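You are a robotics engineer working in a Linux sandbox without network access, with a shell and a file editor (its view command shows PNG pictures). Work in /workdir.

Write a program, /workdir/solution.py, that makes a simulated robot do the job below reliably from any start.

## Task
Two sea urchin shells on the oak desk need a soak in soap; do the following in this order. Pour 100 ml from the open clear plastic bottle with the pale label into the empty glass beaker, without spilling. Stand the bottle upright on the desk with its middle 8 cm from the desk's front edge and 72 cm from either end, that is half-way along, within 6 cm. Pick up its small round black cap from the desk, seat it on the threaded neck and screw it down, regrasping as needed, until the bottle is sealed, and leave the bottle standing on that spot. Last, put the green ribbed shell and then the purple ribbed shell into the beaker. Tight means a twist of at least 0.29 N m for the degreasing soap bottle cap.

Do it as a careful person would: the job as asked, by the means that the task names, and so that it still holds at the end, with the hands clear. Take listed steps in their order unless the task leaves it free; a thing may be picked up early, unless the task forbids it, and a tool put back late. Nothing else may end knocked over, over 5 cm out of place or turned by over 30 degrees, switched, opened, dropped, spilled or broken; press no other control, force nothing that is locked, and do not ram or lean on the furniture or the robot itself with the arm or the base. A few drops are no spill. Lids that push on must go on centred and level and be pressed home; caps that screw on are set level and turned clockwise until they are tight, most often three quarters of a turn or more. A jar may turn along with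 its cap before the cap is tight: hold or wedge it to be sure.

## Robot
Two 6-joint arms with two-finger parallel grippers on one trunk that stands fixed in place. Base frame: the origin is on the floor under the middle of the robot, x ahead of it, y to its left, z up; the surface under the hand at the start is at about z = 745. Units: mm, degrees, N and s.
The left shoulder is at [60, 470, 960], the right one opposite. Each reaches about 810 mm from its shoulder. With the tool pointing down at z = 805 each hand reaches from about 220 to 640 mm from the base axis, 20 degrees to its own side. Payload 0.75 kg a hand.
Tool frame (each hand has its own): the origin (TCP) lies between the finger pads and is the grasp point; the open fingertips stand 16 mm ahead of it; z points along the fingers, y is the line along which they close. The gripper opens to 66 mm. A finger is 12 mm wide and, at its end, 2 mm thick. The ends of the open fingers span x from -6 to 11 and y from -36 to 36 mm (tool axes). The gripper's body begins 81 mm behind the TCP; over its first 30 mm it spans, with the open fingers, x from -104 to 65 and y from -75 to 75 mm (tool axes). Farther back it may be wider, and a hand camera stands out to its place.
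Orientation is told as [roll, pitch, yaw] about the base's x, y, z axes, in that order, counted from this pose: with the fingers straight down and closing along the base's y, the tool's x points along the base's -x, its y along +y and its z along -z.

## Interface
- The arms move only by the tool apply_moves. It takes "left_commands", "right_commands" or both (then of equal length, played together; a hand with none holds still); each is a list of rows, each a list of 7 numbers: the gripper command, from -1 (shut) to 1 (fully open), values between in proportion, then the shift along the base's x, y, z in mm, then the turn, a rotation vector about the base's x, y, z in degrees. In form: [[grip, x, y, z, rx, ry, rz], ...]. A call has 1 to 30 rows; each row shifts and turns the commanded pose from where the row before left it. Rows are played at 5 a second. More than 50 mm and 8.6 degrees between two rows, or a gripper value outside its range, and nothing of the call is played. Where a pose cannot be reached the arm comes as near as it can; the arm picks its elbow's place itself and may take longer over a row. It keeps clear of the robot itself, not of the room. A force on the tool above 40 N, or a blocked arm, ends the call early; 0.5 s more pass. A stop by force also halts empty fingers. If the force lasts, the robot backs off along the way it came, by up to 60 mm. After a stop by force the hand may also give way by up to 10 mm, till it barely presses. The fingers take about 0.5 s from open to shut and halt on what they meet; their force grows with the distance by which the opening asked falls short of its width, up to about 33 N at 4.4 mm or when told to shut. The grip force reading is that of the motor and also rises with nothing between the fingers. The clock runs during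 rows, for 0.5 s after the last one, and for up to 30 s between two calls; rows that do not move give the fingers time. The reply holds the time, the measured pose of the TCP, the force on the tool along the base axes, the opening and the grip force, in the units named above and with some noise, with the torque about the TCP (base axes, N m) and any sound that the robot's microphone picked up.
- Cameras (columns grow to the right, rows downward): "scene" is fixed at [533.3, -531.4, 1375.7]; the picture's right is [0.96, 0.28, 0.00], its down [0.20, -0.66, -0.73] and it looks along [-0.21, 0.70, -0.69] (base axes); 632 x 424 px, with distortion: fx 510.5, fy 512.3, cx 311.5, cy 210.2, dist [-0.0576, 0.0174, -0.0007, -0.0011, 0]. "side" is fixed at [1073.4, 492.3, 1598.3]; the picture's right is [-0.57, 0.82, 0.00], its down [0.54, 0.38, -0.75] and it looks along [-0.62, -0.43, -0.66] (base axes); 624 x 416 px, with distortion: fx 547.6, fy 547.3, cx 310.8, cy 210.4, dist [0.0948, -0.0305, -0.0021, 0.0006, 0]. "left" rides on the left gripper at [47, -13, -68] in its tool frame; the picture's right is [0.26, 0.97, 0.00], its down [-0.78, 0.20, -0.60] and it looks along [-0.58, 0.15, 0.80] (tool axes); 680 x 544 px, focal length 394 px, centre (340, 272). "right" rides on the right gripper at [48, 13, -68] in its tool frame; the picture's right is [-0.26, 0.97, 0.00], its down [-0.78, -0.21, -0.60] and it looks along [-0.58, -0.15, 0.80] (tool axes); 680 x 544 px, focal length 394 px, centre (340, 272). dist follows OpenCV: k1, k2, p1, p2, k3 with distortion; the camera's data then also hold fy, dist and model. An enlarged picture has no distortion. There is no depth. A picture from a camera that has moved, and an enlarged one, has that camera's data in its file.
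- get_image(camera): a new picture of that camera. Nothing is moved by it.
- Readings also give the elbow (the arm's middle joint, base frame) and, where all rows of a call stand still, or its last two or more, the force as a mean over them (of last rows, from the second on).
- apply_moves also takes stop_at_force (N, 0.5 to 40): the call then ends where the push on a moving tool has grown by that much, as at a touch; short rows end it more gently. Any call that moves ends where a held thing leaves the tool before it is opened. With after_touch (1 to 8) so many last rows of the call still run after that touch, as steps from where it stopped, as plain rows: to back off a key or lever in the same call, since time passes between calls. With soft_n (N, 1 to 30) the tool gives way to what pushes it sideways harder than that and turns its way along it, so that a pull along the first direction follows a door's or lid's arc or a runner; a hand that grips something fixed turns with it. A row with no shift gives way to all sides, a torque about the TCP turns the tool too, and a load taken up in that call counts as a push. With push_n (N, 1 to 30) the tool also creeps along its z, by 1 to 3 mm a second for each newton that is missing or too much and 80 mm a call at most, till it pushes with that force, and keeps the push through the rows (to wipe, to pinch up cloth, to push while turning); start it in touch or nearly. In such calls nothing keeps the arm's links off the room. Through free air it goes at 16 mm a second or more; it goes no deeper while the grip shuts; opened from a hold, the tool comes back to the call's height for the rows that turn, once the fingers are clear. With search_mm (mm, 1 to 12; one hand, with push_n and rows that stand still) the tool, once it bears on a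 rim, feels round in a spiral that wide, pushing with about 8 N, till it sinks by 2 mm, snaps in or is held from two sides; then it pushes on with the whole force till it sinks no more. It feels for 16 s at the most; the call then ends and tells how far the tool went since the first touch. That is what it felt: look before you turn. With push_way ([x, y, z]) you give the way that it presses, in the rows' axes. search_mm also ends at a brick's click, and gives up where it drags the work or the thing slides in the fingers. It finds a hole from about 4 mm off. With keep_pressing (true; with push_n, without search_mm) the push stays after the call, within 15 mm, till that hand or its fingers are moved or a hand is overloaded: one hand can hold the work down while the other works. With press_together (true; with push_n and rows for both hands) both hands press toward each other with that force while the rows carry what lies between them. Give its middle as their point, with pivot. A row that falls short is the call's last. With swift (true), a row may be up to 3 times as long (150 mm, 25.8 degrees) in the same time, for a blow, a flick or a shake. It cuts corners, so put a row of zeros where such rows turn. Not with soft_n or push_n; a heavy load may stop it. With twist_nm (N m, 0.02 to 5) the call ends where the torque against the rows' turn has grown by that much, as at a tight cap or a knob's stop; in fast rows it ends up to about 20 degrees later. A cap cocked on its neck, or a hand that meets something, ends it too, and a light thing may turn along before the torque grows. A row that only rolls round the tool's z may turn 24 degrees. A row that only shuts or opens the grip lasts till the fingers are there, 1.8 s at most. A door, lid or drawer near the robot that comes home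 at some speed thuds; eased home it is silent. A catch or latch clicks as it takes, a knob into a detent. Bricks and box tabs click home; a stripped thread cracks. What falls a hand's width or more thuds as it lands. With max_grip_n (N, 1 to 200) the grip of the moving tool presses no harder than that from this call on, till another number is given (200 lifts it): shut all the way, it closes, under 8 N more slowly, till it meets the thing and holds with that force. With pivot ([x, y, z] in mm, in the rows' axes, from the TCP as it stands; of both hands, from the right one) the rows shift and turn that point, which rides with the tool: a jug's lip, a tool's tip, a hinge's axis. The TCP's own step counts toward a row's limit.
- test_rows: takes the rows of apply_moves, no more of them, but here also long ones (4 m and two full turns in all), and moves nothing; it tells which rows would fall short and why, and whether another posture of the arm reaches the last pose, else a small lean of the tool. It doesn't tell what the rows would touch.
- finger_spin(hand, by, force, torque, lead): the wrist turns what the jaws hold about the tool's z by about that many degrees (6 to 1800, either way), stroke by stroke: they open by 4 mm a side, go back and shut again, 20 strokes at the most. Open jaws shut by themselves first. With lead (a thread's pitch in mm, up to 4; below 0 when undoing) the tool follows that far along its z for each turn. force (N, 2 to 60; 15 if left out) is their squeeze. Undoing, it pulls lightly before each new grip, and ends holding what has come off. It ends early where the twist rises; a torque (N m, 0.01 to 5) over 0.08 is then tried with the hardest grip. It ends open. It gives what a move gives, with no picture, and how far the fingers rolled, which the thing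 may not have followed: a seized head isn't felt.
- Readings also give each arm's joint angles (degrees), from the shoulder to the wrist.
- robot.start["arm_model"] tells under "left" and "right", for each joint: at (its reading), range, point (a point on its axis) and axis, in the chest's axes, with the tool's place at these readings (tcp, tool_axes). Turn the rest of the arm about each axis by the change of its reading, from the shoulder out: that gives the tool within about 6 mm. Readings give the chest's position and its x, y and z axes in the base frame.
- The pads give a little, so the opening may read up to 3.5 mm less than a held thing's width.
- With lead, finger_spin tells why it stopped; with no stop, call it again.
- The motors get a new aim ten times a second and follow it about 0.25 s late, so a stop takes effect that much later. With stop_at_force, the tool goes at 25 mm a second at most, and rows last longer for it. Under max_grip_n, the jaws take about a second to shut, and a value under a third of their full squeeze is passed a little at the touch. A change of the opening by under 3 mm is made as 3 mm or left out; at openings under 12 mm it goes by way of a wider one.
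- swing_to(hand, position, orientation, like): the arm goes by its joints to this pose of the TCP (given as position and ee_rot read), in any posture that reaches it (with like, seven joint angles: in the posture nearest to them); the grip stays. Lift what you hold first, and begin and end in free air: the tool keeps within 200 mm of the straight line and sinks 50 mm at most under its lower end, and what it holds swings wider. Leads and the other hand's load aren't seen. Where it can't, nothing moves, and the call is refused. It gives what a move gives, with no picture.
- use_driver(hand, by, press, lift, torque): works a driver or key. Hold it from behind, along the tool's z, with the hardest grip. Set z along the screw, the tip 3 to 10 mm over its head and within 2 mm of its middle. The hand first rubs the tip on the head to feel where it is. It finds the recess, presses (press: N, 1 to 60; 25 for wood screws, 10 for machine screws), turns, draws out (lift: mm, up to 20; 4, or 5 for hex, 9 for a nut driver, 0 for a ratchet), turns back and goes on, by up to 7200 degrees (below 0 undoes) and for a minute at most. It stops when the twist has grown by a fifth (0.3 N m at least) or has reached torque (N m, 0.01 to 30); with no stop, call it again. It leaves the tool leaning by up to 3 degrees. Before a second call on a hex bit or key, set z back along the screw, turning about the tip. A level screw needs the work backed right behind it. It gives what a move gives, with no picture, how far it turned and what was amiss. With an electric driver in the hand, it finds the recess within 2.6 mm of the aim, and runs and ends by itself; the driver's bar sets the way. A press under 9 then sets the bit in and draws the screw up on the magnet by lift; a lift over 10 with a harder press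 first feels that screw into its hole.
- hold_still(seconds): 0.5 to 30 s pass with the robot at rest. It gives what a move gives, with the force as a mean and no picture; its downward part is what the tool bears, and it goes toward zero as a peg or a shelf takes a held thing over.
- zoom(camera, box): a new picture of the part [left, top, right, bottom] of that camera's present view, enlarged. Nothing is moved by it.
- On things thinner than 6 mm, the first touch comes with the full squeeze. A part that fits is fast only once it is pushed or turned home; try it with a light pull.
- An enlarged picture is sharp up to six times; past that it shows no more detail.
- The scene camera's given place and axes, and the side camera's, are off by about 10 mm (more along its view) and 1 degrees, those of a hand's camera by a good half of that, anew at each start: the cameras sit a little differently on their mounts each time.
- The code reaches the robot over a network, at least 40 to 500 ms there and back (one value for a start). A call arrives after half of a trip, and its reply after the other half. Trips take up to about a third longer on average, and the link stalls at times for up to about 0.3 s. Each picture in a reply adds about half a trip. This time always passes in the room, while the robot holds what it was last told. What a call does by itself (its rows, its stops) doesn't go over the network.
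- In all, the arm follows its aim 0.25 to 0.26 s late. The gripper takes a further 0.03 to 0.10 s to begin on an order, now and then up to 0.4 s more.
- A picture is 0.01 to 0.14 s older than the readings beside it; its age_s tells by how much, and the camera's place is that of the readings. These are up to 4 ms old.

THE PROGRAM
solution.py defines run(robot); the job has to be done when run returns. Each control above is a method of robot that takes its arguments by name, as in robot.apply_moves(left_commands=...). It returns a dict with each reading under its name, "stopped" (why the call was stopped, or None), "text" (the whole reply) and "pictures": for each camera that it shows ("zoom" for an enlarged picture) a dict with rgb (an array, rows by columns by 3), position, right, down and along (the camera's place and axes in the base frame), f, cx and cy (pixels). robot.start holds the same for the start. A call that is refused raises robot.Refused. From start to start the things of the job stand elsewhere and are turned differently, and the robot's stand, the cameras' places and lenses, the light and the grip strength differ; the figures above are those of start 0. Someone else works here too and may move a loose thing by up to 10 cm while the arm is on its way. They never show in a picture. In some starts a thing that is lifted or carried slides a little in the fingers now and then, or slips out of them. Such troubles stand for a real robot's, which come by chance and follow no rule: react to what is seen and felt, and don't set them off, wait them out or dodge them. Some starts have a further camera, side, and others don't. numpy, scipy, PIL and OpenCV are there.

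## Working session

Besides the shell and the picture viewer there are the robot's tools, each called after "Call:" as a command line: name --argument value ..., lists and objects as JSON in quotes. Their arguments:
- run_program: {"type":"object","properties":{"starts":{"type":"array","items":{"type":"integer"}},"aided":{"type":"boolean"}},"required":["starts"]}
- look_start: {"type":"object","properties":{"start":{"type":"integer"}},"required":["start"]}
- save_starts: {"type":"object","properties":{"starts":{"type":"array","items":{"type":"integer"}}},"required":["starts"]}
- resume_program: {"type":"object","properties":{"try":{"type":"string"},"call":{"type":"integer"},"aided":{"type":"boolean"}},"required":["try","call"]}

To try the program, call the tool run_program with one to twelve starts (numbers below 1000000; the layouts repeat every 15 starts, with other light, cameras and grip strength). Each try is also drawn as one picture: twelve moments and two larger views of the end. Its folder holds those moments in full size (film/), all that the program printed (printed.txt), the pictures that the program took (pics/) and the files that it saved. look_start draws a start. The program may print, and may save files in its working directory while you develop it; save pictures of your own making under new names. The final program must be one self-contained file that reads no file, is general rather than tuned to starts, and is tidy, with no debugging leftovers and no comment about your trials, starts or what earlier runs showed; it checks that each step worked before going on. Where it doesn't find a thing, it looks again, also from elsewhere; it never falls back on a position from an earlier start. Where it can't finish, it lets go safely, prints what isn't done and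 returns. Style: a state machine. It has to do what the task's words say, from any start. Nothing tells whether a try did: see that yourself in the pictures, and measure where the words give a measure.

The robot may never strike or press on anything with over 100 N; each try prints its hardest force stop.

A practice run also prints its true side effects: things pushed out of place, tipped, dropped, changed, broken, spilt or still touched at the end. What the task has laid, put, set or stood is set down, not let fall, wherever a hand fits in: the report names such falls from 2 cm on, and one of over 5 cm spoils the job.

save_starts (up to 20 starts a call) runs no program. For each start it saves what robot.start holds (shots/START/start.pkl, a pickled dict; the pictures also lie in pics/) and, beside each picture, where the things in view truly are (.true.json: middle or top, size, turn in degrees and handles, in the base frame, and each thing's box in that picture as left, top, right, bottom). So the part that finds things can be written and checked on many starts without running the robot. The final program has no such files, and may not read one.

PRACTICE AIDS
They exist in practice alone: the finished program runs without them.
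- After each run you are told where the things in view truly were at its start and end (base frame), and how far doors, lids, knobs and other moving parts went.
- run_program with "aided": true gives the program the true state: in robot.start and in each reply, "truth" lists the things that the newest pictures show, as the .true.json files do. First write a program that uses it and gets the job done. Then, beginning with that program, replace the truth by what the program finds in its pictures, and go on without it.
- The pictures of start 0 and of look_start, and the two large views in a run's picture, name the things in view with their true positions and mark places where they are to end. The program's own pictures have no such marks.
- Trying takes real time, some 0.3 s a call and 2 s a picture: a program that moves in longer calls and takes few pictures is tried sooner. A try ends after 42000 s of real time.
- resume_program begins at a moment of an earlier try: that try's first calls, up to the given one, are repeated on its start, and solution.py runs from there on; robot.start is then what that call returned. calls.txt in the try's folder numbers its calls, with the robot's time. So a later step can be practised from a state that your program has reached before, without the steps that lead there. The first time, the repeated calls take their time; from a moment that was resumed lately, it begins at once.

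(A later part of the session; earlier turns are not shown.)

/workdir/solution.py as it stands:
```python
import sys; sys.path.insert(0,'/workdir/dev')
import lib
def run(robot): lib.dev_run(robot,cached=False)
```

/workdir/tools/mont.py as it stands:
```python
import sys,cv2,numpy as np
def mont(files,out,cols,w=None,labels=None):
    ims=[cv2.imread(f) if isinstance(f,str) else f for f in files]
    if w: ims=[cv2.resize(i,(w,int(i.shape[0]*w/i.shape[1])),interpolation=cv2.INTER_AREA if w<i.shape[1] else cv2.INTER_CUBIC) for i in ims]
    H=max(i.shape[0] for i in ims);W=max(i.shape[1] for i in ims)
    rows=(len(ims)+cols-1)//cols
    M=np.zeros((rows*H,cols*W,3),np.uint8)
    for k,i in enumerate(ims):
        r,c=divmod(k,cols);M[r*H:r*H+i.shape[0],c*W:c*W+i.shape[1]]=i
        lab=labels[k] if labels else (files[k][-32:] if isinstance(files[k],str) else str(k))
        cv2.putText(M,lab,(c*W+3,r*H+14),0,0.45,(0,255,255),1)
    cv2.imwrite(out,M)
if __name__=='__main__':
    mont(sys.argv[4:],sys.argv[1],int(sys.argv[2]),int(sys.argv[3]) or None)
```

Call:
run_program --starts '[73,74,76,72]'

```text
start 73: the program ran to its end; ended at 847 s after 426 calls; force stops 0; side effects: none; picture: runs/034_start73/film.png
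truly, at the start (base frame, mm): degreasing soap bottle middle [384.0, 169.0, 824.0], turned -142.0 degrees; lab beaker middle [501.0, 187.0, 792.0], turned -95.0 degrees; desk top top [590.0, 160.0, 745.0], turned -90.0 degrees; sea urchin shell middle [433.0, -16.0, 757.0], turned -133.0 degrees; sea urchin shell middle [511.0, 99.0, 757.0], turned 83.0 degrees; folded invoice middle [385.0, 455.0, 745.0], its own corners [[271.0, 484.0, 745.0], [440.0, 351.0, 745.0], [499.0, 426.0, 745.0], [330.0, 559.0, 745.0]], 100% lying open; degreasing soap bottle cap middle [330.0, 270.0, 753.0], turned -90.0 degrees; leaflet middle [460.0, 535.0, 745.0], its own corners [[356.0, 567.0, 745.0], [509.0, 438.0, 745.0], [564.0, 503.0, 745.0], [411.0, 632.0, 745.0]], 100% lying open; laptop middle [646.0, 590.0, 830.0], turned -40.0 degrees; earbud case lid middle [339.0, 650.0, 765.0], turned to -0.0 degrees (shut 0.0, open 110.0); laptop lid middle [712.0, 669.0, 988.0], turned to 97.0 degrees (shut 0.0, open 125.0); earbud case middle [340.0, 650.0, 753.0], turned -78.0 degrees; laptop stand middle [645.0, 589.0, 798.0], turned -40.0 degrees
truly, at the end (base frame, mm): degreasing soap bottle middle [332.0, 159.0, 824.0], turned -163.0 degrees; lab beaker middle [501.0, 187.0, 792.0], turned -95.0 degrees; desk top top [590.0, 160.0, 745.0], turned -90.0 degrees; sea urchin shell middle [510.0, 179.0, 782.0], turned -126.0 degrees; sea urchin shell middle [489.0, 196.0, 786.0], turned 35.0 degrees; folded invoice middle [385.0, 455.0, 745.0], its own corners [[271.0, 484.0, 745.0], [440.0, 351.0, 745.0], [499.0, 426.0, 745.0], [330.0, 559.0, 745.0]], 100% lying open; earbud case lid middle [339.0, 650.0, 765.0], turned to -0.0 degrees (shut 0.0, open 110.0); degreasing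 soap bottle cap middle [332.0, 159.0, 899.0], turned -10.0 degrees; earbud case middle [340.0, 650.0, 753.0], turned -78.0 degrees; leaflet middle [460.0, 535.0, 745.0], its own corners [[356.0, 567.0, 745.0], [509.0, 438.0, 745.0], [564.0, 503.0, 745.0], [411.0, 632.0, 745.0]], 100% lying open
truly, parts that move: earbud case lid turns from 0 (shut) to 110 (open) degrees: -0 at the start, -0 to -0 on the way, -0 at the end; laptop lid turns from 0 (shut) to 125 (open) degrees: 97 at the start, 97 to 97 on the way, 97 at the end; desk lamp lower arm turns from -30 (shut) to 20 (open) degrees: -0 at the start, -0 to -0 on the way, -0 at the end; desk lamp switch turns from 0 (shut) to 50 (open) degrees: -0 at the start, -0 to -0 on the way, -0 at the end; laptop power button slides from 0 (shut) to 3 (open) mm: -0 at the start, -0 to -0 on the way, -0 at the end
Poured 96 ml.
The job is done.

start 74: the program ran to its end; ended at 771 s after 427 calls; force stops 0; side effects: none; picture: runs/034_start74/film.png
truly, at the start (base frame, mm): degreasing soap bottle middle [323.0, 75.0, 824.0], turned 89.0 degrees; lab beaker middle [461.0, 258.0, 792.0], turned 29.0 degrees; desk top top [590.0, 210.0, 745.0], turned -90.0 degrees; sea urchin shell middle [420.0, 58.0, 757.0], turned 84.0 degrees; sea urchin shell middle [497.0, 110.0, 757.0], turned -126.0 degrees; degreasing soap bottle cap middle [330.0, 320.0, 753.0], turned -90.0 degrees; folded invoice middle [385.0, 505.0, 745.0], its own corners [[271.0, 534.0, 745.0], [440.0, 401.0, 745.0], [499.0, 476.0, 745.0], [330.0, 609.0, 745.0]], 100% lying open
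truly, at the end (base frame, mm): degreasing soap bottle middle [337.0, 190.0, 824.0], turned 100.0 degrees; lab beaker middle [461.0, 258.0, 792.0], turned 29.0 degrees; desk top top [590.0, 210.0, 745.0], turned -90.0 degrees; sea urchin shell middle [454.0, 253.0, 783.0], turned 115.0 degrees; sea urchin shell middle [474.0, 270.0, 789.0], turned -99.0 degrees; degreasing soap bottle cap middle [337.0, 190.0, 899.0], turned -18.0 degrees; folded invoice middle [385.0, 505.0, 745.0], its own corners [[271.0, 534.0, 745.0], [440.0, 401.0, 745.0], [499.0, 476.0, 745.0], [330.0, 609.0, 745.0]], 100% lying open; earbud case lid middle [339.0, 700.0, 765.0], turned to -0.0 degrees (shut 0.0, open 110.0); leaflet middle [460.0, 585.0, 745.0], its own corners [[356.0, 617.0, 745.0], [509.0, 488.0, 745.0], [564.0, 553.0, 745.0], [411.0, 682.0, 745.0]], 100% lying open; earbud case middle [340.0, 700.0, 753.0], turned -78.0 degrees
truly, parts that move: earbud case lid turns from 0 (shut) to 110 (open) degrees: -0 at the start, -0 to -0 on the way, -0 at the end; wide monitor power button slides from 0 (shut) to 3 (open) mm: -0 at the start, -0 to -0 on the way, -0 at the end; desk lamp shade turns from -10 (shut) to 45 (open) degrees: -0 at the start, -0 to -0 on the way, -0 at the end; laptop power button slides from 0 (shut) to 3 (open) mm: -0 at the start, -0 to -0 on the way, -0 at the end; laptop lid turns from 0 (shut) to 125 (open) degrees: 97 at the start, 97 to 97 on the way, 97 at the end
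Poured 102 ml.
The job is done.

start 76: the program ran to its end; ended at 875 s after 433 calls; force stops 0; side effects: none; picture: runs/034_start76/film.png
truly, at the start (base frame, mm): degreasing soap bottle middle [397.0, 89.0, 824.0], turned 48.0 degrees; lab beaker middle [510.0, 349.0, 792.0], turned -56.0 degrees; desk top top [640.0, 210.0, 745.0], turned -90.0 degrees; sea urchin shell middle [506.0, -53.0, 757.0], turned -96.0 degrees; sea urchin shell middle [555.0, 114.0, 757.0], turned 70.0 degrees; degreasing soap bottle cap middle [380.0, 320.0, 753.0], turned -90.0 degrees
truly, at the end (base frame, mm): degreasing soap bottle middle [377.0, 196.0, 824.0], turned 43.0 degrees; lab beaker middle [510.0, 350.0, 792.0], turned -57.0 degrees; desk top top [640.0, 210.0, 745.0], turned -90.0 degrees; sea urchin shell middle [519.0, 355.0, 784.0], turned -61.0 degrees; sea urchin shell middle [500.0, 338.0, 789.0], turned 109.0 degrees; degreasing soap bottle cap middle [377.0, 196.0, 899.0], turned -14.0 degrees; folded invoice middle [435.0, 505.0, 745.0], its own corners [[321.0, 534.0, 745.0], [491.0, 401.0, 745.0], [549.0, 476.0, 745.0], [380.0, 609.0, 745.0]], 100% lying open; earbud case lid middle [389.0, 700.0, 765.0], turned to -0.0 degrees (shut 0.0, open 110.0); leaflet middle [510.0, 585.0, 745.0], its own corners [[406.0, 617.0, 745.0], [559.0, 488.0, 745.0], [614.0, 553.0, 745.0], [461.0, 682.0, 745.0]], 100% lying open; earbud case middle [390.0, 700.0, 753.0], turned -78.0 degrees
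truly, parts that move: earbud case lid turns from 0 (shut) to 110 (open) degrees: -0 at the start, -0 to -0 on the way, -0 at the end; laptop lid turns from 0 (shut) to 125 (open) degrees: 97 at the start, 97 to 97 on the way, 97 at the end; desk lamp switch turns from 0 (shut) to 50 (open) degrees: -0 at the start, -0 to -0 on the way, -0 at the end; laptop power button slides from 0 (shut) to 3 (open) mm: -0 at the start, -0 to -0 on the way, -0 at the end; wide monitor power button slides from 0 (shut) to 3 (open) mm: -0 at the start, -0 to -0 on the way, -0 at the end
Poured 106 ml.
The job is done.

start 72: the program ran to its end; ended at 958 s after 461 calls; force stops 0; side effects: none; picture: runs/034_start72/film.png
truly, at the start (base frame, mm): degreasing soap bottle middle [392.0, -66.0, 824.0], turned -62.0 degrees; lab beaker middle [606.0, -68.0, 792.0], turned 69.0 degrees; desk top top [672.0, -163.0, 745.0], turned -135.0 degrees; sea urchin shell middle [405.0, -285.0, 757.0], turned -108.0 degrees; sea urchin shell middle [535.0, -176.0, 757.0], turned 130.0 degrees; degreasing soap bottle cap middle [566.0, 99.0, 753.0], turned -135.0 degrees
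truly, at the end (base frame, mm): degreasing soap bottle middle [464.0, 26.0, 824.0], turned -70.0 degrees; lab beaker middle [606.0, -68.0, 792.0], turned 69.0 degrees; desk top top [672.0, -163.0, 745.0], turned -135.0 degrees; sea urchin shell middle [614.0, -75.0, 784.0], turned -104.0 degrees; sea urchin shell middle [596.0, -56.0, 790.0], turned 91.0 degrees; desk lamp shade middle [439.0, -749.0, 1059.0], turned to -0.0 degrees (shut -10.0, open 45.0); computer mouse middle [389.0, -502.0, 767.0], turned -65.0 degrees; mouse mat middle [339.0, -481.0, 746.0], turned -139.0 degrees; wide monitor power button middle [508.0, -650.0, 861.0], slid to -0.0 (shut 0.0, open 3.0); desk lamp lower arm middle [385.0, -831.0, 930.0], turned to -0.0 degrees (shut -30.0, open 20.0); desk lamp switch middle [367.0, -770.0, 783.0], turned to -0.0 degrees (shut 0.0, open 50.0)
truly, parts that move: desk lamp shade turns from -10 (shut) to 45 (open) degrees: -0 at the start, -0 to -0 on the way, -0 at the end; desk lamp lower arm turns from -30 (shut) to 20 (open) degrees: -0 at the start, -0 to -0 on the way, -0 at the end; desk lamp switch turns from 0 (shut) to 50 (open) degrees: -0 at the start, -0 to -0 on the way, -0 at the end; desk lamp upper arm turns from -30 (shut) to 40 (open) degrees: -0 at the start, -0 to -0 on the way, -0 at the end; wide monitor power button slides from 0 (shut) to 3 (open) mm: -0 at the start, -0 to -0 on the way, -0 at the end; earbud case lid turns from 0 (shut) to 110 (open) degrees: -0 at the start, -0 to -0 on the way, -0 at the end
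Poured 106 ml.
The job is done.
```

```bash
cd /workdir; for s in 73 74 76 72; do echo == $s; grep -E "^errors|STOP|SETBACK|watcher sees|holder less|SOUND|end read|^tip|first gush" runs/034_start$s/out.txt | cut -c1-220; done
```

```text
== 73
errors [-2.21  0.43 -0.33  3.93 -3.14 -1.71 -2.81  3.83  1.47  0.12  0.27 -0.04] [-1.96 -0.07  0.31  2.76  1.05 -0.86  1.52 -0.11  0.75 -0.45 -0.07 -0.01]
errors [-2.3   0.48 -0.5   4.01 -3.15 -1.64 -2.6   3.97  2.21  0.11  0.26 -0.08] [-2.1  -0.26  0.59  2.78  0.88 -0.93  1.56 -0.41  1.72 -0.47 -0.06 -0.03]
watcher sees bottle [3.   1.25 0.  ]
watcher sees [-0.7   0.05  0.  ]
first gush 91.0 [0, 0, 0, 0, 0, 0, 0, 0, 0, 0, 0, 0, 0, 0, 0, 42, 59, 55, 55]
tip 91.0 7.5 94.2 3 [89, 100, 96, 96]
end read 97.63200000000009
holder less capper [-0.5 -1.1  1.8] [-0.77 -1.52  0.16]
== 74
errors [-0.32  0.4  -0.23 -1.16  0.95  1.98  5.66  3.49 -8.42  0.32  0.4  -0.  ] [ -0.17   0.2    0.67  -1.38   2.77  -1.73   2.96  -2.97 -15.02  -0.29   0.38  -0.01]
errors [-0.27  0.38 -0.2  -1.15  0.92  1.98  5.65  3.56 -8.56  0.33  0.4   0.02] [ -0.19   0.36   0.34  -1.38   2.93  -1.79   3.2   -2.53 -14.73  -0.24   0.32  -0.02]
watcher sees bottle [-0.55  5.65  0.  ]
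watcher sees [-0.75  3.3   0.  ]
first gush 92.0 [0, 0, 0, 0, 0, 0, 0, 0, 0, 0, 0, 0, 0, 0, 0, 0, 37, 55, 57, 57]
tip 92.0 7.5 95.0 3 [89, 102, 104, 102, 102]
end read 104.41200000000009
holder less capper [-1.25 -0.3   0.2 ] [-1.23  0.74  1.06]
== 76
errors [ 0.8  -0.22  0.12 -1.47  2.4   4.87 -0.34  1.69  4.24  0.67  0.11  0.07] [-0.23 -0.22 -0.04  1.82  1.11  3.1  -5.18  0.57  1.31  0.15  0.12  0.04]
errors [ 0.79 -0.29  0.16 -1.45  2.44  4.82 -0.21  1.73  4.02  0.64  0.11  0.08] [-0.19 -0.22 -0.02  1.82  1.11  3.13 -5.29  0.51  0.23  0.16  0.13  0.03]
watcher sees bottle [2.55 3.65 0.  ]
watcher sees [0.4  2.05 0.  ]
first gush 89.0 [0, 0, 0, 0, 0, 0, 0, 0, 0, 0, 0, 0, 0, 38, 44, 44]
tip 89.0 7.5 93.2 3 [79, 89, 87, 87]
tip 93.1 7.5 91.1 1 [87]
tip 93.1 8.2 91.1 1 [97, 95, 95]
tip 93.8 8.2 91.8 1 [108, 106, 106]
end read 106.44600000000011
holder less capper [ 2.15  1.55 -1.  ] [ 1.81  1.56 -2.11]
== 72
errors [-0.34  0.12 -0.24  2.99  0.46 -3.1   5.9  -3.29  2.75 -0.22 -0.17 -0.03] [ 0.77  0.13 -0.16  0.15 -1.64  0.99 -2.9   2.09  9.84  0.09  0.6  -0.01]
errors [-0.3  -0.09  0.03  3.04  0.4  -3.1   3.27 -1.59 -0.27 -0.14 -0.02 -0.04] [ 0.9   0.04 -0.56  0.12 -1.33  0.86 -2.76  2.36 10.69  0.17  0.56  0.01]
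watcher sees bottle [ 3.2  -1.55  0.  ]
watcher sees [ 3.55 -1.15  0.  ]
first gush 90.0 [0, 0, 0, 0, 0, 0, 0, 0, 0, 0, 0, 0, 0, 0, 22, 52, 54, 54]
tip 90.0 7.5 93.2 3 [86, 96, 94, 94]
tip 93.7 7.5 91.7 1 [108, 106, 106]
end read 106.4460000000001
holder less capper [-2.65 -0.45 -2.1 ] [-2.06 -0.12 -1.07]
```

View /workdir/runs/034_start74/film.png

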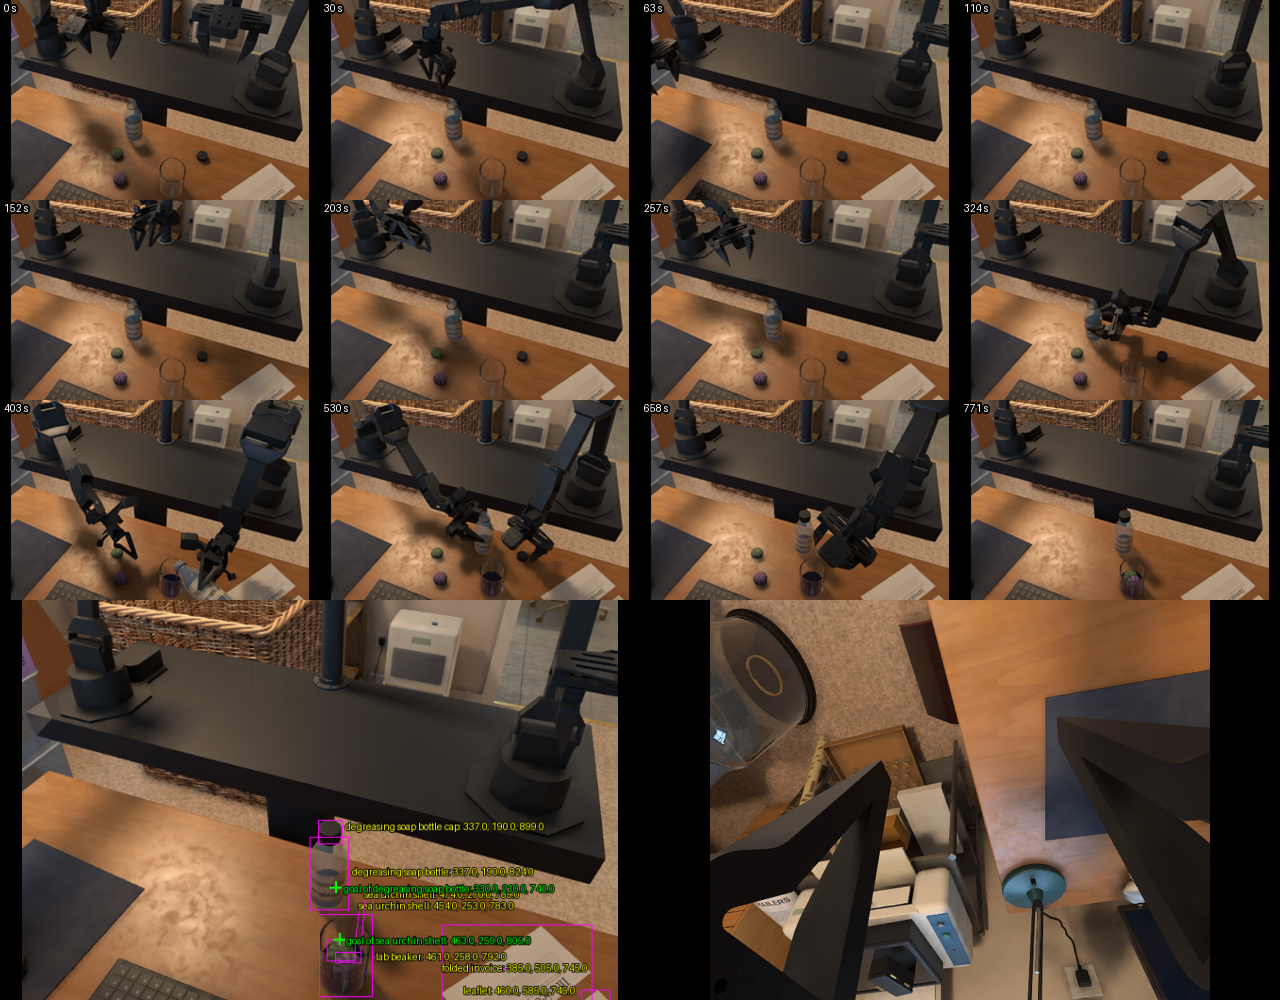

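```bash
cd /workdir && python tools/build.py /workdir/solution.py && cp solution.py /tmp/v2.py && cp solution.py view/v2.py && wc solution.py && python -c "import solution"
```

```text
left? 6 Units are mm, degrees, N and ml; places are in the robot's base frame.
left? 109 same way round on both arms; all methods also take stacks of them."""
left? 531 can read as a force that stops it; then it goes on from there, a few times at most."""
left? 2158 raises a Setback; then the hands recover and the state is tried again."""
2428 lines
unused ['_', '__getitem__']
  2428  13112 115008 solution.py
```

Call:
run_program --starts '[85,86,87,88,89,90,91,92,93,94,95,96]'

```text
start 85: the program ran to its end; ended at 879 s after 426 calls; force stops 0; side effects: none; picture: runs/035_start85/film.png
truly, at the start (base frame, mm): degreasing soap bottle middle [390.0, 48.0, 824.0], turned 37.0 degrees; lab beaker middle [433.0, 253.0, 792.0], turned -115.0 degrees; desk top top [590.0, 210.0, 745.0], turned -90.0 degrees; sea urchin shell middle [487.0, 0.0, 757.0], turned -124.0 degrees; sea urchin shell middle [428.0, 143.0, 757.0], turned 105.0 degrees; degreasing soap bottle cap middle [330.0, 320.0, 753.0], turned -90.0 degrees; folded invoice middle [385.0, 505.0, 745.0], its own corners [[271.0, 534.0, 745.0], [440.0, 401.0, 745.0], [499.0, 476.0, 745.0], [330.0, 609.0, 745.0]], 100% lying open
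truly, at the end (base frame, mm): degreasing soap bottle middle [320.0, 179.0, 824.0], turned 31.0 degrees; lab beaker middle [433.0, 253.0, 792.0], turned -115.0 degrees; desk top top [590.0, 210.0, 745.0], turned -90.0 degrees; sea urchin shell middle [442.0, 247.0, 781.0], turned -117.0 degrees; sea urchin shell middle [418.0, 257.0, 787.0], turned 123.0 degrees; degreasing soap bottle cap middle [320.0, 179.0, 899.0], turned -26.0 degrees; folded invoice middle [385.0, 505.0, 745.0], its own corners [[271.0, 534.0, 745.0], [440.0, 401.0, 745.0], [499.0, 476.0, 745.0], [330.0, 609.0, 745.0]], 100% lying open; earbud case lid middle [339.0, 700.0, 765.0], turned to -0.0 degrees (shut 0.0, open 110.0); leaflet middle [460.0, 585.0, 745.0], its own corners [[356.0, 617.0, 745.0], [509.0, 488.0, 745.0], [564.0, 553.0, 745.0], [411.0, 682.0, 745.0]], 100% lying open; earbud case middle [340.0, 700.0, 753.0], turned -78.0 degrees
truly, parts that move: earbud case lid turns from 0 (shut) to 110 (open) degrees: -0 at the start, -0 to -0 on the way, -0 at the end; laptop lid turns from 0 (shut) to 125 (open) degrees: 97 at the start, 97 to 97 on the way, 97 at the end; desk lamp shade turns from -10 (shut) to 45 (open) degrees: -0 at the start, -0 to -0 on the way, -0 at the end; desk lamp upper arm turns from -30 (shut) to 40 (open) degrees: -0 at the start, -0 to -0 on the way, -0 at the end; desk lamp lower arm turns from -30 (shut) to 20 (open) degrees: -0 at the start, -0 to -0 on the way, -0 at the end; desk lamp switch turns from 0 (shut) to 50 (open) degrees: -0 at the start, -0 to -0 on the way, -0 at the end; laptop power button slides from 0 (shut) to 3 (open) mm: -0 at the start, -0 to -0 on the way, -0 at the end; wide monitor power button slides from 0 (shut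) to 3 (open) mm: -0 at the start, -0 to -0 on the way, -0 at the end
Poured 98 ml.
The job is done.

start 86: the program ran to its end; ended at 842 s after 396 calls; force stops 0; side effects: none; picture: runs/035_start86/film.png
truly, at the start (base frame, mm): degreasing soap bottle middle [427.0, -188.0, 824.0], turned -167.0 degrees; lab beaker middle [521.0, -63.0, 792.0], turned 96.0 degrees; desk top top [566.0, -269.0, 745.0], turned -135.0 degrees; sea urchin shell middle [337.0, -248.0, 757.0], turned -32.0 degrees; sea urchin shell middle [418.0, -291.0, 757.0], turned -135.0 degrees; degreasing soap bottle cap middle [460.0, -7.0, 753.0], turned -135.0 degrees; keyboard middle [552.0, -332.0, 753.0], turned -134.0 degrees; wide monitor middle [678.0, -508.0, 981.0], turned -135.0 degrees
truly, at the end (base frame, mm): degreasing soap bottle middle [358.0, -83.0, 824.0], turned -168.0 degrees; lab beaker middle [521.0, -63.0, 792.0], turned 96.0 degrees; desk top top [566.0, -269.0, 745.0], turned -135.0 degrees; sea urchin shell middle [528.0, -53.0, 781.0], turned -20.0 degrees; sea urchin shell middle [514.0, -73.0, 790.0], turned -119.0 degrees; computer mouse middle [283.0, -608.0, 767.0], turned -65.0 degrees; mouse mat middle [233.0, -587.0, 746.0], turned -139.0 degrees; wide monitor middle [678.0, -508.0, 981.0], turned -135.0 degrees; desk lamp shade middle [333.0, -855.0, 1059.0], turned to -0.0 degrees (shut -10.0, open 45.0); degreasing soap bottle cap middle [358.0, -83.0, 898.0], turned -18.0 degrees
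truly, parts that move: desk lamp shade turns from -10 (shut) to 45 (open) degrees: -0 at the start, -0 to -0 on the way, -0 at the end; earbud case lid turns from 0 (shut) to 110 (open) degrees: -0 at the start, -0 to -0 on the way, -0 at the end; wide monitor power button slides from 0 (shut) to 3 (open) mm: -0 at the start, -0 to -0 on the way, -0 at the end; laptop power button slides from 0 (shut) to 3 (open) mm: -0 at the start, -0 to -0 on the way, -0 at the end
Poured 102 ml.
The job is done.

start 87: the program ran to its end; ended at 959 s after 394 calls; force stops 0; side effects: none; picture: runs/035_start87/film.png
truly, at the start (base frame, mm): degreasing soap bottle middle [392.0, -66.0, 824.0], turned -62.0 degrees; lab beaker middle [606.0, -68.0, 792.0], turned 69.0 degrees; desk top top [672.0, -163.0, 745.0], turned -135.0 degrees; sea urchin shell middle [405.0, -285.0, 757.0], turned -108.0 degrees; sea urchin shell middle [535.0, -176.0, 757.0], turned 130.0 degrees; degreasing soap bottle cap middle [566.0, 99.0, 753.0], turned -135.0 degrees; computer mouse middle [389.0, -502.0, 767.0], turned -65.0 degrees; mouse mat middle [339.0, -481.0, 746.0], turned -139.0 degrees; wide monitor middle [784.0, -402.0, 981.0], turned -135.0 degrees; keyboard middle [658.0, -226.0, 753.0], turned -134.0 degrees; wide monitor power button middle [508.0, -650.0, 861.0], slid to -0.0 (shut 0.0, open 3.0)
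truly, at the end (base frame, mm): degreasing soap bottle middle [480.0, 15.0, 824.0], turned -60.0 degrees; lab beaker middle [606.0, -68.0, 792.0], turned 69.0 degrees; desk top top [672.0, -163.0, 745.0], turned -135.0 degrees; sea urchin shell middle [596.0, -60.0, 782.0], turned -102.0 degrees; sea urchin shell middle [617.0, -77.0, 789.0], turned 119.0 degrees; desk lamp shade middle [439.0, -749.0, 1059.0], turned to -0.0 degrees (shut -10.0, open 45.0); computer mouse middle [389.0, -502.0, 767.0], turned -65.0 degrees; mouse mat middle [339.0, -481.0, 746.0], turned -139.0 degrees; desk lamp upper arm middle [384.0, -833.0, 1115.0], turned to -0.0 degrees (shut -30.0, open 40.0); wide monitor power button middle [508.0, -650.0, 861.0], slid to -0.0 (shut 0.0, open 3.0); desk lamp lower arm middle [385.0, -831.0, 930.0], turned to -0.0 degrees (shut -30.0, open 20.0); desk lamp switch middle [367.0, -770.0, 783.0], turned to -0.0 degrees (shut 0.0, open 50.0)
truly, parts that move: wide monitor power button slides from 0 (shut) to 3 (open) mm: -0 at the start, -0 to -0 on the way, -0 at the end; desk lamp shade turns from -10 (shut) to 45 (open) degrees: -0 at the start, -0 to -0 on the way, -0 at the end; desk lamp upper arm turns from -30 (shut) to 40 (open) degrees: -0 at the start, -0 to -0 on the way, -0 at the end; desk lamp lower arm turns from -30 (shut) to 20 (open) degrees: -0 at the start, -0 to -0 on the way, -0 at the end; desk lamp switch turns from 0 (shut) to 50 (open) degrees: -0 at the start, -0 to -0 on the way, -0 at the end; earbud case lid turns from 0 (shut) to 110 (open) degrees: -0 at the start, -0 to -0 on the way, -0 at the end
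Poured 105 ml.
The job is done.

start 88: the program ran to its end; ended at 915 s after 405 calls; force stops 0; side effects: none; picture: runs/035_start88/film.png
truly, at the start (base frame, mm): degreasing soap bottle middle [384.0, 169.0, 824.0], turned -142.0 degrees; lab beaker middle [501.0, 187.0, 792.0], turned -95.0 degrees; sea urchin shell middle [433.0, -16.0, 757.0], turned -133.0 degrees; sea urchin shell middle [511.0, 99.0, 757.0], turned 83.0 degrees; degreasing soap bottle cap middle [330.0, 270.0, 753.0], turned -90.0 degrees; folded invoice middle [385.0, 455.0, 745.0], its own corners [[271.0, 484.0, 745.0], [440.0, 351.0, 745.0], [499.0, 426.0, 745.0], [330.0, 559.0, 745.0]], 100% lying open
truly, at the end (base frame, mm): degreasing soap bottle middle [328.0, 158.0, 824.0], turned -156.0 degrees; lab beaker middle [501.0, 187.0, 792.0], turned -95.0 degrees; sea urchin shell middle [505.0, 175.0, 783.0], turned -125.0 degrees; sea urchin shell middle [497.0, 201.0, 790.0], turned 31.0 degrees; folded invoice middle [385.0, 455.0, 745.0], its own corners [[271.0, 484.0, 745.0], [440.0, 351.0, 745.0], [499.0, 426.0, 745.0], [330.0, 559.0, 745.0]], 100% lying open; earbud case lid middle [339.0, 650.0, 765.0], turned to -0.0 degrees (shut 0.0, open 110.0); degreasing soap bottle cap middle [328.0, 158.0, 899.0], turned -11.0 degrees; earbud case middle [340.0, 650.0, 753.0], turned -78.0 degrees; leaflet middle [460.0, 535.0, 745.0], its own corners [[356.0, 567.0, 745.0], [509.0, 438.0, 745.0], [564.0, 503.0, 745.0], [411.0, 632.0, 745.0]], 100% lying open
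truly, parts that move: earbud case lid turns from 0 (shut) to 110 (open) degrees: -0 at the start, -0 to -0 on the way, -0 at the end; desk lamp shade turns from -10 (shut) to 45 (open) degrees: -0 at the start, -0 to -0 on the way, -0 at the end; desk lamp upper arm turns from -30 (shut) to 40 (open) degrees: -0 at the start, -0 to -0 on the way, -0 at the end; desk lamp lower arm turns from -30 (shut) to 20 (open) degrees: -0 at the start, -0 to -0 on the way, -0 at the end; desk lamp switch turns from 0 (shut) to 50 (open) degrees: -0 at the start, -0 to -0 on the way, -0 at the end; laptop power button slides from 0 (shut) to 3 (open) mm: -0 at the start, -0 to -0 on the way, -0 at the end; laptop lid turns from 0 (shut) to 125 (open) degrees: 97 at the start, 97 to 97 on the way, 97 at the end; right desk pedestal first drawer slides from 0 (shut) to 459 (open) mm: 0 at the start, 0 to 0 on the way, 0 at the end
Poured 106 ml.
The job is done.

start 89: the program ran to its end; ended at 924 s after 412 calls; force stops 0; side effects: none; picture: runs/035_start89/film.png
truly, at the start (base frame, mm): degreasing soap bottle middle [323.0, 75.0, 824.0], turned 89.0 degrees; lab beaker middle [462.0, 258.0, 792.0], turned 29.0 degrees; desk top top [590.0, 210.0, 745.0], turned -90.0 degrees; sea urchin shell middle [420.0, 58.0, 757.0], turned 84.0 degrees; sea urchin shell middle [497.0, 110.0, 757.0], turned -126.0 degrees; degreasing soap bottle cap middle [330.0, 320.0, 753.0], turned -90.0 degrees; folded invoice middle [385.0, 505.0, 745.0], its own corners [[271.0, 534.0, 745.0], [441.0, 401.0, 745.0], [499.0, 476.0, 745.0], [330.0, 609.0, 745.0]], 100% lying open; leaflet middle [460.0, 585.0, 745.0], its own corners [[356.0, 617.0, 745.0],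 [509.0, 488.0, 745.0], [564.0, 553.0, 745.0], [411.0, 682.0, 745.0]], 100% lying open
truly, at the end (base frame, mm): degreasing soap bottle middle [331.0, 203.0, 824.0], turned 95.0 degrees; lab beaker middle [462.0, 258.0, 792.0], turned 29.0 degrees; desk top top [590.0, 210.0, 745.0], turned -90.0 degrees; sea urchin shell middle [452.0, 256.0, 783.0], turned 84.0 degrees; sea urchin shell middle [475.0, 265.0, 791.0], turned -107.0 degrees; degreasing soap bottle cap middle [331.0, 203.0, 899.0], turned -1.0 degrees; folded invoice middle [385.0, 505.0, 745.0], its own corners [[271.0, 534.0, 745.0], [441.0, 401.0, 745.0], [499.0, 476.0, 745.0], [330.0, 609.0, 745.0]], 100% lying open; earbud case lid middle [339.0, 700.0, 765.0], turned to -0.0 degrees (shut 0.0, open 110.0); leaflet middle [460.0, 585.0, 745.0], its own corners [[356.0, 617.0, 745.0], [509.0, 488.0, 745.0], [564.0, 553.0, 745.0], [411.0, 682.0, 745.0]], 100% lying open; earbud case middle [340.0, 700.0, 753.0], turned -78.0 degrees
truly, parts that move: earbud case lid turns from 0 (shut) to 110 (open) degrees: -0 at the start, -0 to -0 on the way, -0 at the end; wide monitor power button slides from 0 (shut) to 3 (open) mm: -0 at the start, -0 to -0 on the way, -0 at the end; desk lamp shade turns from -10 (shut) to 45 (open) degrees: -0 at the start, -0 to -0 on the way, -0 at the end; laptop lid turns from 0 (shut) to 125 (open) degrees: 97 at the start, 97 to 97 on the way, 97 at the end; desk lamp upper arm turns from -30 (shut) to 40 (open) degrees: -0 at the start, -0 to -0 on the way, -0 at the end; desk lamp lower arm turns from -30 (shut) to 20 (open) degrees: -0 at the start, -0 to -0 on the way, -0 at the end; desk lamp switch turns from 0 (shut) to 50 (open) degrees: -0 at the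 start, -0 to -0 on the way, -0 at the end; laptop power button slides from 0 (shut) to 3 (open) mm: -0 at the start, -0 to -0 on the way, -0 at the end
Poured 104 ml.
The job is done.

start 90: the program ran to its end; ended at 943 s after 455 calls; force stops 0; side effects: none; picture: runs/035_start90/film.png
truly, at the start (base frame, mm): degreasing soap bottle middle [459.0, -39.0, 824.0], turned 43.0 degrees; lab beaker middle [625.0, 99.0, 792.0], turned -152.0 degrees; desk top top [672.0, -92.0, 745.0], turned -135.0 degrees; sea urchin shell middle [450.0, -164.0, 757.0], turned 66.0 degrees; sea urchin shell middle [523.0, -81.0, 757.0], turned 39.0 degrees; degreasing soap bottle cap middle [566.0, 170.0, 753.0], turned -135.0 degrees; mouse mat middle [339.0, -410.0, 746.0], turned -139.0 degrees; keyboard middle [658.0, -156.0, 753.0], turned -134.0 degrees; computer mouse middle [389.0, -431.0, 767.0], turned -65.0 degrees
truly, at the end (base frame, mm): degreasing soap bottle middle [486.0, 88.0, 824.0], turned 48.0 degrees; lab beaker middle [625.0, 99.0, 792.0], turned -152.0 degrees; desk top top [672.0, -92.0, 745.0], turned -135.0 degrees; sea urchin shell middle [615.0, 90.0, 783.0], turned 96.0 degrees; sea urchin shell middle [633.0, 110.0, 789.0], turned 41.0 degrees; desk lamp shade middle [439.0, -678.0, 1059.0], turned to -0.0 degrees (shut -10.0, open 45.0); desk lamp upper arm middle [384.0, -762.0, 1115.0], turned to -0.0 degrees (shut -30.0, open 40.0); wide monitor power button middle [508.0, -579.0, 861.0], slid to -0.0 (shut 0.0, open 3.0); desk lamp lower arm middle [385.0, -760.0, 930.0], turned to -0.0 degrees (shut -30.0, open 20.0); computer mouse middle [389.0, -431.0, 767.0], turned -65.0 degrees; mouse mat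 middle [339.0, -410.0, 746.0], turned -139.0 degrees; desk lamp switch middle [367.0, -699.0, 783.0], turned to -0.0 degrees (shut 0.0, open 50.0); desk lamp middle [407.0, -739.0, 770.0], turned -135.0 degrees
truly, parts that move: desk lamp shade turns from -10 (shut) to 45 (open) degrees: -0 at the start, -0 to -0 on the way, -0 at the end; desk lamp upper arm turns from -30 (shut) to 40 (open) degrees: -0 at the start, -0 to -0 on the way, -0 at the end; desk lamp lower arm turns from -30 (shut) to 20 (open) degrees: -0 at the start, -0 to -0 on the way, -0 at the end; desk lamp switch turns from 0 (shut) to 50 (open) degrees: -0 at the start, -0 to -0 on the way, -0 at the end; wide monitor power button slides from 0 (shut) to 3 (open) mm: -0 at the start, -0 to -0 on the way, -0 at the end; earbud case lid turns from 0 (shut) to 110 (open) degrees: -0 at the start, -0 to -0 on the way, -0 at the end
Poured 104 ml.
The job is done.

start 91: the simulator could not run this start; take another

start 92: the program ran to its end; ended at 1205 s after 495 calls; force stops 0; side effects: none; picture: runs/035_start92/film.png
truly, at the start (base frame, mm): degreasing soap bottle middle [430.0, -4.0, 824.0], turned -11.0 degrees; lab beaker middle [547.0, 20.0, 792.0], turned 39.0 degrees; desk top top [672.0, -92.0, 745.0], turned -135.0 degrees; sea urchin shell middle [349.0, -168.0, 757.0], turned -42.0 degrees; sea urchin shell middle [503.0, -81.0, 757.0], turned 104.0 degrees
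truly, at the end (base frame, mm): degreasing soap bottle middle [461.0, 91.0, 824.0], turned -1.0 degrees; lab beaker middle [547.0, 20.0, 792.0], turned 39.0 degrees; desk top top [672.0, -92.0, 745.0], turned -135.0 degrees; sea urchin shell middle [546.0, 11.0, 783.0], turned -43.0 degrees; sea urchin shell middle [554.0, 35.0, 790.0], turned 125.0 degrees; desk lamp shade middle [439.0, -678.0, 1059.0], turned to -0.0 degrees (shut -10.0, open 45.0); wide monitor power button middle [509.0, -579.0, 861.0], slid to -0.0 (shut 0.0, open 3.0); desk lamp lower arm middle [386.0, -760.0, 930.0], turned to -0.0 degrees (shut -30.0, open 20.0); computer mouse middle [389.0, -431.0, 767.0], turned -65.0 degrees; mouse mat middle [339.0, -410.0, 746.0], turned -139.0 degrees; desk lamp switch middle [367.0, -699.0, 783.0], turned to -0.0 degrees (shut 0.0, open 50.0); desk lamp middle [407.0, -739.0, 770.0], turned -135.0 degrees
truly, parts that move: desk lamp shade turns from -10 (shut) to 45 (open) degrees: -0 at the start, -0 to -0 on the way, -0 at the end; desk lamp upper arm turns from -30 (shut) to 40 (open) degrees: -0 at the start, -0 to -0 on the way, -0 at the end; desk lamp lower arm turns from -30 (shut) to 20 (open) degrees: -0 at the start, -0 to -0 on the way, -0 at the end; desk lamp switch turns from 0 (shut) to 50 (open) degrees: -0 at the start, -0 to -0 on the way, -0 at the end; wide monitor power button slides from 0 (shut) to 3 (open) mm: -0 at the start, -0 to -0 on the way, -0 at the end; earbud case lid turns from 0 (shut) to 110 (open) degrees: -0 at the start, -0 to -0 on the way, -0 at the end; right desk pedestal first drawer slides from 0 (shut) to 459 (open) mm: 0 at the start, 0 to 0 on the way, 0 at the end
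Poured 107 ml.
Setback in seat_cap: the cap has slid in the fingers
The job is done.

start 93: the program ran to its end; ended at 916 s after 400 calls; force stops 0; side effects: none; picture: runs/035_start93/film.png
truly, at the start (base frame, mm): degreasing soap bottle middle [419.0, 256.0, 824.0], turned 137.0 degrees; lab beaker middle [510.0, 262.0, 792.0], turned -90.0 degrees; desk top top [590.0, 210.0, 745.0], turned -90.0 degrees; sea urchin shell middle [444.0, 22.0, 757.0], turned -6.0 degrees; sea urchin shell middle [445.0, 124.0, 757.0], turned 112.0 degrees; degreasing soap bottle cap middle [330.0, 320.0, 753.0], turned -90.0 degrees; folded invoice middle [385.0, 505.0, 745.0], its own corners [[271.0, 534.0, 745.0], [440.0, 401.0, 745.0], [499.0, 476.0, 745.0], [330.0, 609.0, 745.0]], 100% lying open; leaflet middle [460.0, 585.0, 745.0], its own corners [[356.0, 617.0, 745.0], [509.0, 488.0, 745.0], [564.0, 553.0, 745.0], [411.0, 682.0, 745.0]], 100% lying open; mouse mat middle [580.0, -250.0, 746.0], turned -94.0 degrees; computer mouse middle [630.0, -230.0, 767.0], turned -20.0 degrees; laptop middle [646.0, 640.0, 830.0], turned -40.0 degrees
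truly, at the end (base frame, mm): degreasing soap bottle middle [339.0, 199.0, 824.0], turned 102.0 degrees; lab beaker middle [510.0, 262.0, 792.0], turned -90.0 degrees; desk top top [590.0, 210.0, 745.0], turned -90.0 degrees; sea urchin shell middle [500.0, 256.0, 784.0], turned 17.0 degrees; sea urchin shell middle [525.0, 266.0, 788.0], turned 123.0 degrees; degreasing soap bottle cap middle [339.0, 199.0, 899.0], turned -15.0 degrees; folded invoice middle [385.0, 505.0, 745.0], its own corners [[271.0, 534.0, 745.0], [440.0, 401.0, 745.0], [499.0, 476.0, 745.0], [330.0, 609.0, 745.0]], 100% lying open; leaflet middle [460.0, 585.0, 745.0], its own corners [[356.0, 617.0, 745.0], [509.0, 488.0, 745.0], [564.0, 553.0, 745.0], [411.0, 682.0, 745.0]], 100% lying open; earbud case lid middle [339.0, 700.0, 765.0], turned to -0.0 degrees (shut 0.0, open 110.0); earbud case middle [340.0, 700.0, 753.0], turned -78.0 degrees
truly, parts that move: earbud case lid turns from 0 (shut) to 110 (open) degrees: -0 at the start, -0 to -0 on the way, -0 at the end; desk lamp shade turns from -10 (shut) to 45 (open) degrees: -0 at the start, -0 to -0 on the way, -0 at the end; laptop lid turns from 0 (shut) to 125 (open) degrees: 97 at the start, 97 to 97 on the way, 97 at the end; laptop power button slides from 0 (shut) to 3 (open) mm: -0 at the start, -0 to -0 on the way, -0 at the end; wide monitor power button slides from 0 (shut) to 3 (open) mm: -0 at the start, -0 to -0 on the way, -0 at the end; right desk pedestal first drawer slides from 0 (shut) to 459 (open) mm: 0 at the start, 0 to 0 on the way, 0 at the end
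Poured 103 ml.
The job is done.

start 94: the simulator could not run this start; take another

start 95: the program ran to its end; ended at 842 s after 388 calls; force stops 0; side effects: none; picture: runs/035_start95/film.png
truly, at the start (base frame, mm): degreasing soap bottle middle [373.0, 69.0, 824.0], turned 59.0 degrees; lab beaker middle [525.0, 296.0, 792.0], turned -101.0 degrees; desk top top [640.0, 160.0, 745.0], turned -90.0 degrees; sea urchin shell middle [463.0, 88.0, 757.0], turned 167.0 degrees; sea urchin shell middle [518.0, 150.0, 757.0], turned 98.0 degrees; degreasing soap bottle cap middle [380.0, 270.0, 753.0], turned -90.0 degrees
truly, at the end (base frame, mm): degreasing soap bottle middle [381.0, 160.0, 824.0], turned 58.0 degrees; lab beaker middle [525.0, 296.0, 792.0], turned -101.0 degrees; desk top top [640.0, 160.0, 745.0], turned -90.0 degrees; sea urchin shell middle [527.0, 305.0, 783.0], turned -134.0 degrees; sea urchin shell middle [517.0, 279.0, 787.0], turned 147.0 degrees; folded invoice middle [435.0, 455.0, 745.0], its own corners [[321.0, 484.0, 745.0], [491.0, 351.0, 745.0], [549.0, 426.0, 745.0], [380.0, 559.0, 745.0]], 100% lying open; earbud case lid middle [389.0, 650.0, 765.0], turned to -0.0 degrees (shut 0.0, open 110.0); degreasing soap bottle cap middle [381.0, 160.0, 899.0], turned -8.0 degrees; earbud case middle [390.0, 650.0, 753.0], turned -78.0 degrees; leaflet middle [510.0, 535.0, 745.0], its own corners [[406.0, 567.0, 745.0], [559.0, 438.0, 745.0], [614.0, 503.0, 745.0], [461.0, 632.0, 745.0]], 100% lying open
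truly, parts that move: earbud case lid turns from 0 (shut) to 110 (open) degrees: -0 at the start, -0 to -0 on the way, -0 at the end; laptop lid turns from 0 (shut) to 125 (open) degrees: 97 at the start, 97 to 97 on the way, 97 at the end; laptop power button slides from 0 (shut) to 3 (open) mm: -0 at the start, -0 to -0 on the way, -0 at the end; desk lamp lower arm turns from -30 (shut) to 20 (open) degrees: -0 at the start, -0 to -0 on the way, -0 at the end; desk lamp switch turns from 0 (shut) to 50 (open) degrees: -0 at the start, -0 to -0 on the way, -0 at the end
Poured 98 ml.
The job is done.

start 96: the simulator could not run this start; take another
```

```bash
cd /workdir; ls -d runs/035*; for s in 91 94 96; do ls runs/035_start$s 2>&1 | head; done; df -h /workdir | tail -1; du -sh runs; free -m; head -c 600 runs/035_start92/calls.txt; for s in 85 86 87 88 89 90 92 93 95; do ls runs/035_start$s/pics | grep zoom.png | tr '\n' ' ' | sed 's/_zoom.png//g'; echo; done
```

```text
runs/035_start85
runs/035_start86
runs/035_start87
runs/035_start88
runs/035_start89
runs/035_start90
runs/035_start91
runs/035_start92
runs/035_start93
runs/035_start94
runs/035_start95
runs/035_start96
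pics
printed.txt
solution.py
pics
printed.txt
solution.py
pics
printed.txt
solution.py
/dev/vda        252G  8.4G   73G  11% /
6.3G	runs
               total        used        free      shared  buff/cache   available
Mem:            3984         350        3634          13         231        3634
Swap:              0           0           0
1 4.6 s apply_moves
2 9.1 s apply_moves
3 12.3 s apply_moves
4 12.8 s get_image
5 16.9 s apply_moves
6 17.4 s get_image
7 22.0 s apply_moves
8 22.4 s get_image
9 26.8 s apply_moves
10 27.2 s get_image
11 31.2 s apply_moves
12 31.7 s get_image
13 35.4 s apply_moves
14 35.8 s get_image
15 41.2 s apply_moves
16 41.6 s get_image
17 46.0 s apply_moves
18 46.5 s get_image
19 51.2 s apply_moves
20 51.6 s get_image
21 58.0 s apply_moves
22 58.5 s get_image
23 62.1 s apply_moves
24 65.2 s apply_moves
25 65.7 s get_image
26 69.8 s apply_moves
27 70.3 s get_image
28 74.8 s apply_moves
29 75.3 s get_image165 168 178 184 186 188 190 192 194 196 198 200 202 205 207 209 211 213 215 217 219 221 223 226 228 
172 175 177 179 181 183 185 187 189 191 194 196 198 200 202 204 206 208 210 212 215 217 219 221 223 225 227 
162 169 173 175 177 179 181 183 185 187 189 192 194 196 198 200 202 204 206 208 211 213 215 217 219 221 223 225 228 230 232 
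159 166 169 171 173 176 178 180 182 184 186 188 190 192 194 197 199 201 203 205 207 209 211 213 216 218 220 222 224 
187 190 194 199 201 203 205 207 209 211 213 216 218 220 222 224 226 228 230 232 234 237 239 241 243 245 247 249 251 253 
169 172 179 182 184 186 188 190 193 195 197 199 201 203 205 207 209 211 213 216 218 220 222 224 226 228 230 232 234 237 239 241 
194 201 203 205 207 209 211 213 215 218 220 222 224 226 228 230 232 234 236 239 241 243 245 247 
161 164 170 174 176 178 180 182 184 186 188 190 193 195 197 199 201 203 205 207 209 212 214 216 218 220 222 224 226 228 231 
160 164 169 172 175 177 179 181 183 185 187 189 191 194 196 198 200 202 204 206 208 210 213 215 
```

```bash
cd /workdir && for s in 91 94 96; do echo == $s; cat runs/035_start$s/printed.txt; ls -l --time-style=full-iso runs/035_start$s/pics | awk '{print $7,$9}' | sed -n '2p;$p'; ls runs/035_start$s/pics | wc -l; done; for s in 85 86 87 88 89 90 92 93 95; do ls -l --time-style=full-iso runs/035_start$s/pics | awk '{print $7,$9}' | sed -n '2p;$p' | tr '\n' ' '; echo; done
fs=""; for s in 85 86 87 88 89 90 92 93 95; do fs="$fs $(ls runs/035_start$s/pics/*zoom.png | tail -1)"; done; python tools/mont.py view/m.png 3 560 $fs
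```

```text
== 91
00:00:00.000000000 000_left.json
00:00:00.000000000 153_left.png
84
== 94
00:00:00.000000000 000_left.json
00:00:00.000000000 130_left.png
76
== 96
00:00:00.000000000 000_left.json
00:00:00.000000000 128_right.png
74
00:00:00.000000000 000_left.json 00:00:00.000000000 473_left.png 
00:00:00.000000000 000_left.json 00:00:00.000000000 440_right.png 
00:00:00.000000000 000_left.json 00:00:00.000000000 441_right.png 
00:00:00.000000000 000_left.json 00:00:00.000000000 452_left.png 
00:00:00.000000000 000_left.json 00:00:00.000000000 459_left.png 
00:00:00.000000000 000_left.json 00:00:00.000000000 502_left.png 
00:00:00.000000000 000_left.json 00:00:00.000000000 549_right.png 
00:00:00.000000000 000_left.json 00:00:00.000000000 445_left.png 
00:00:00.000000000 000_left.json 00:00:00.000000000 432_left.png 
```

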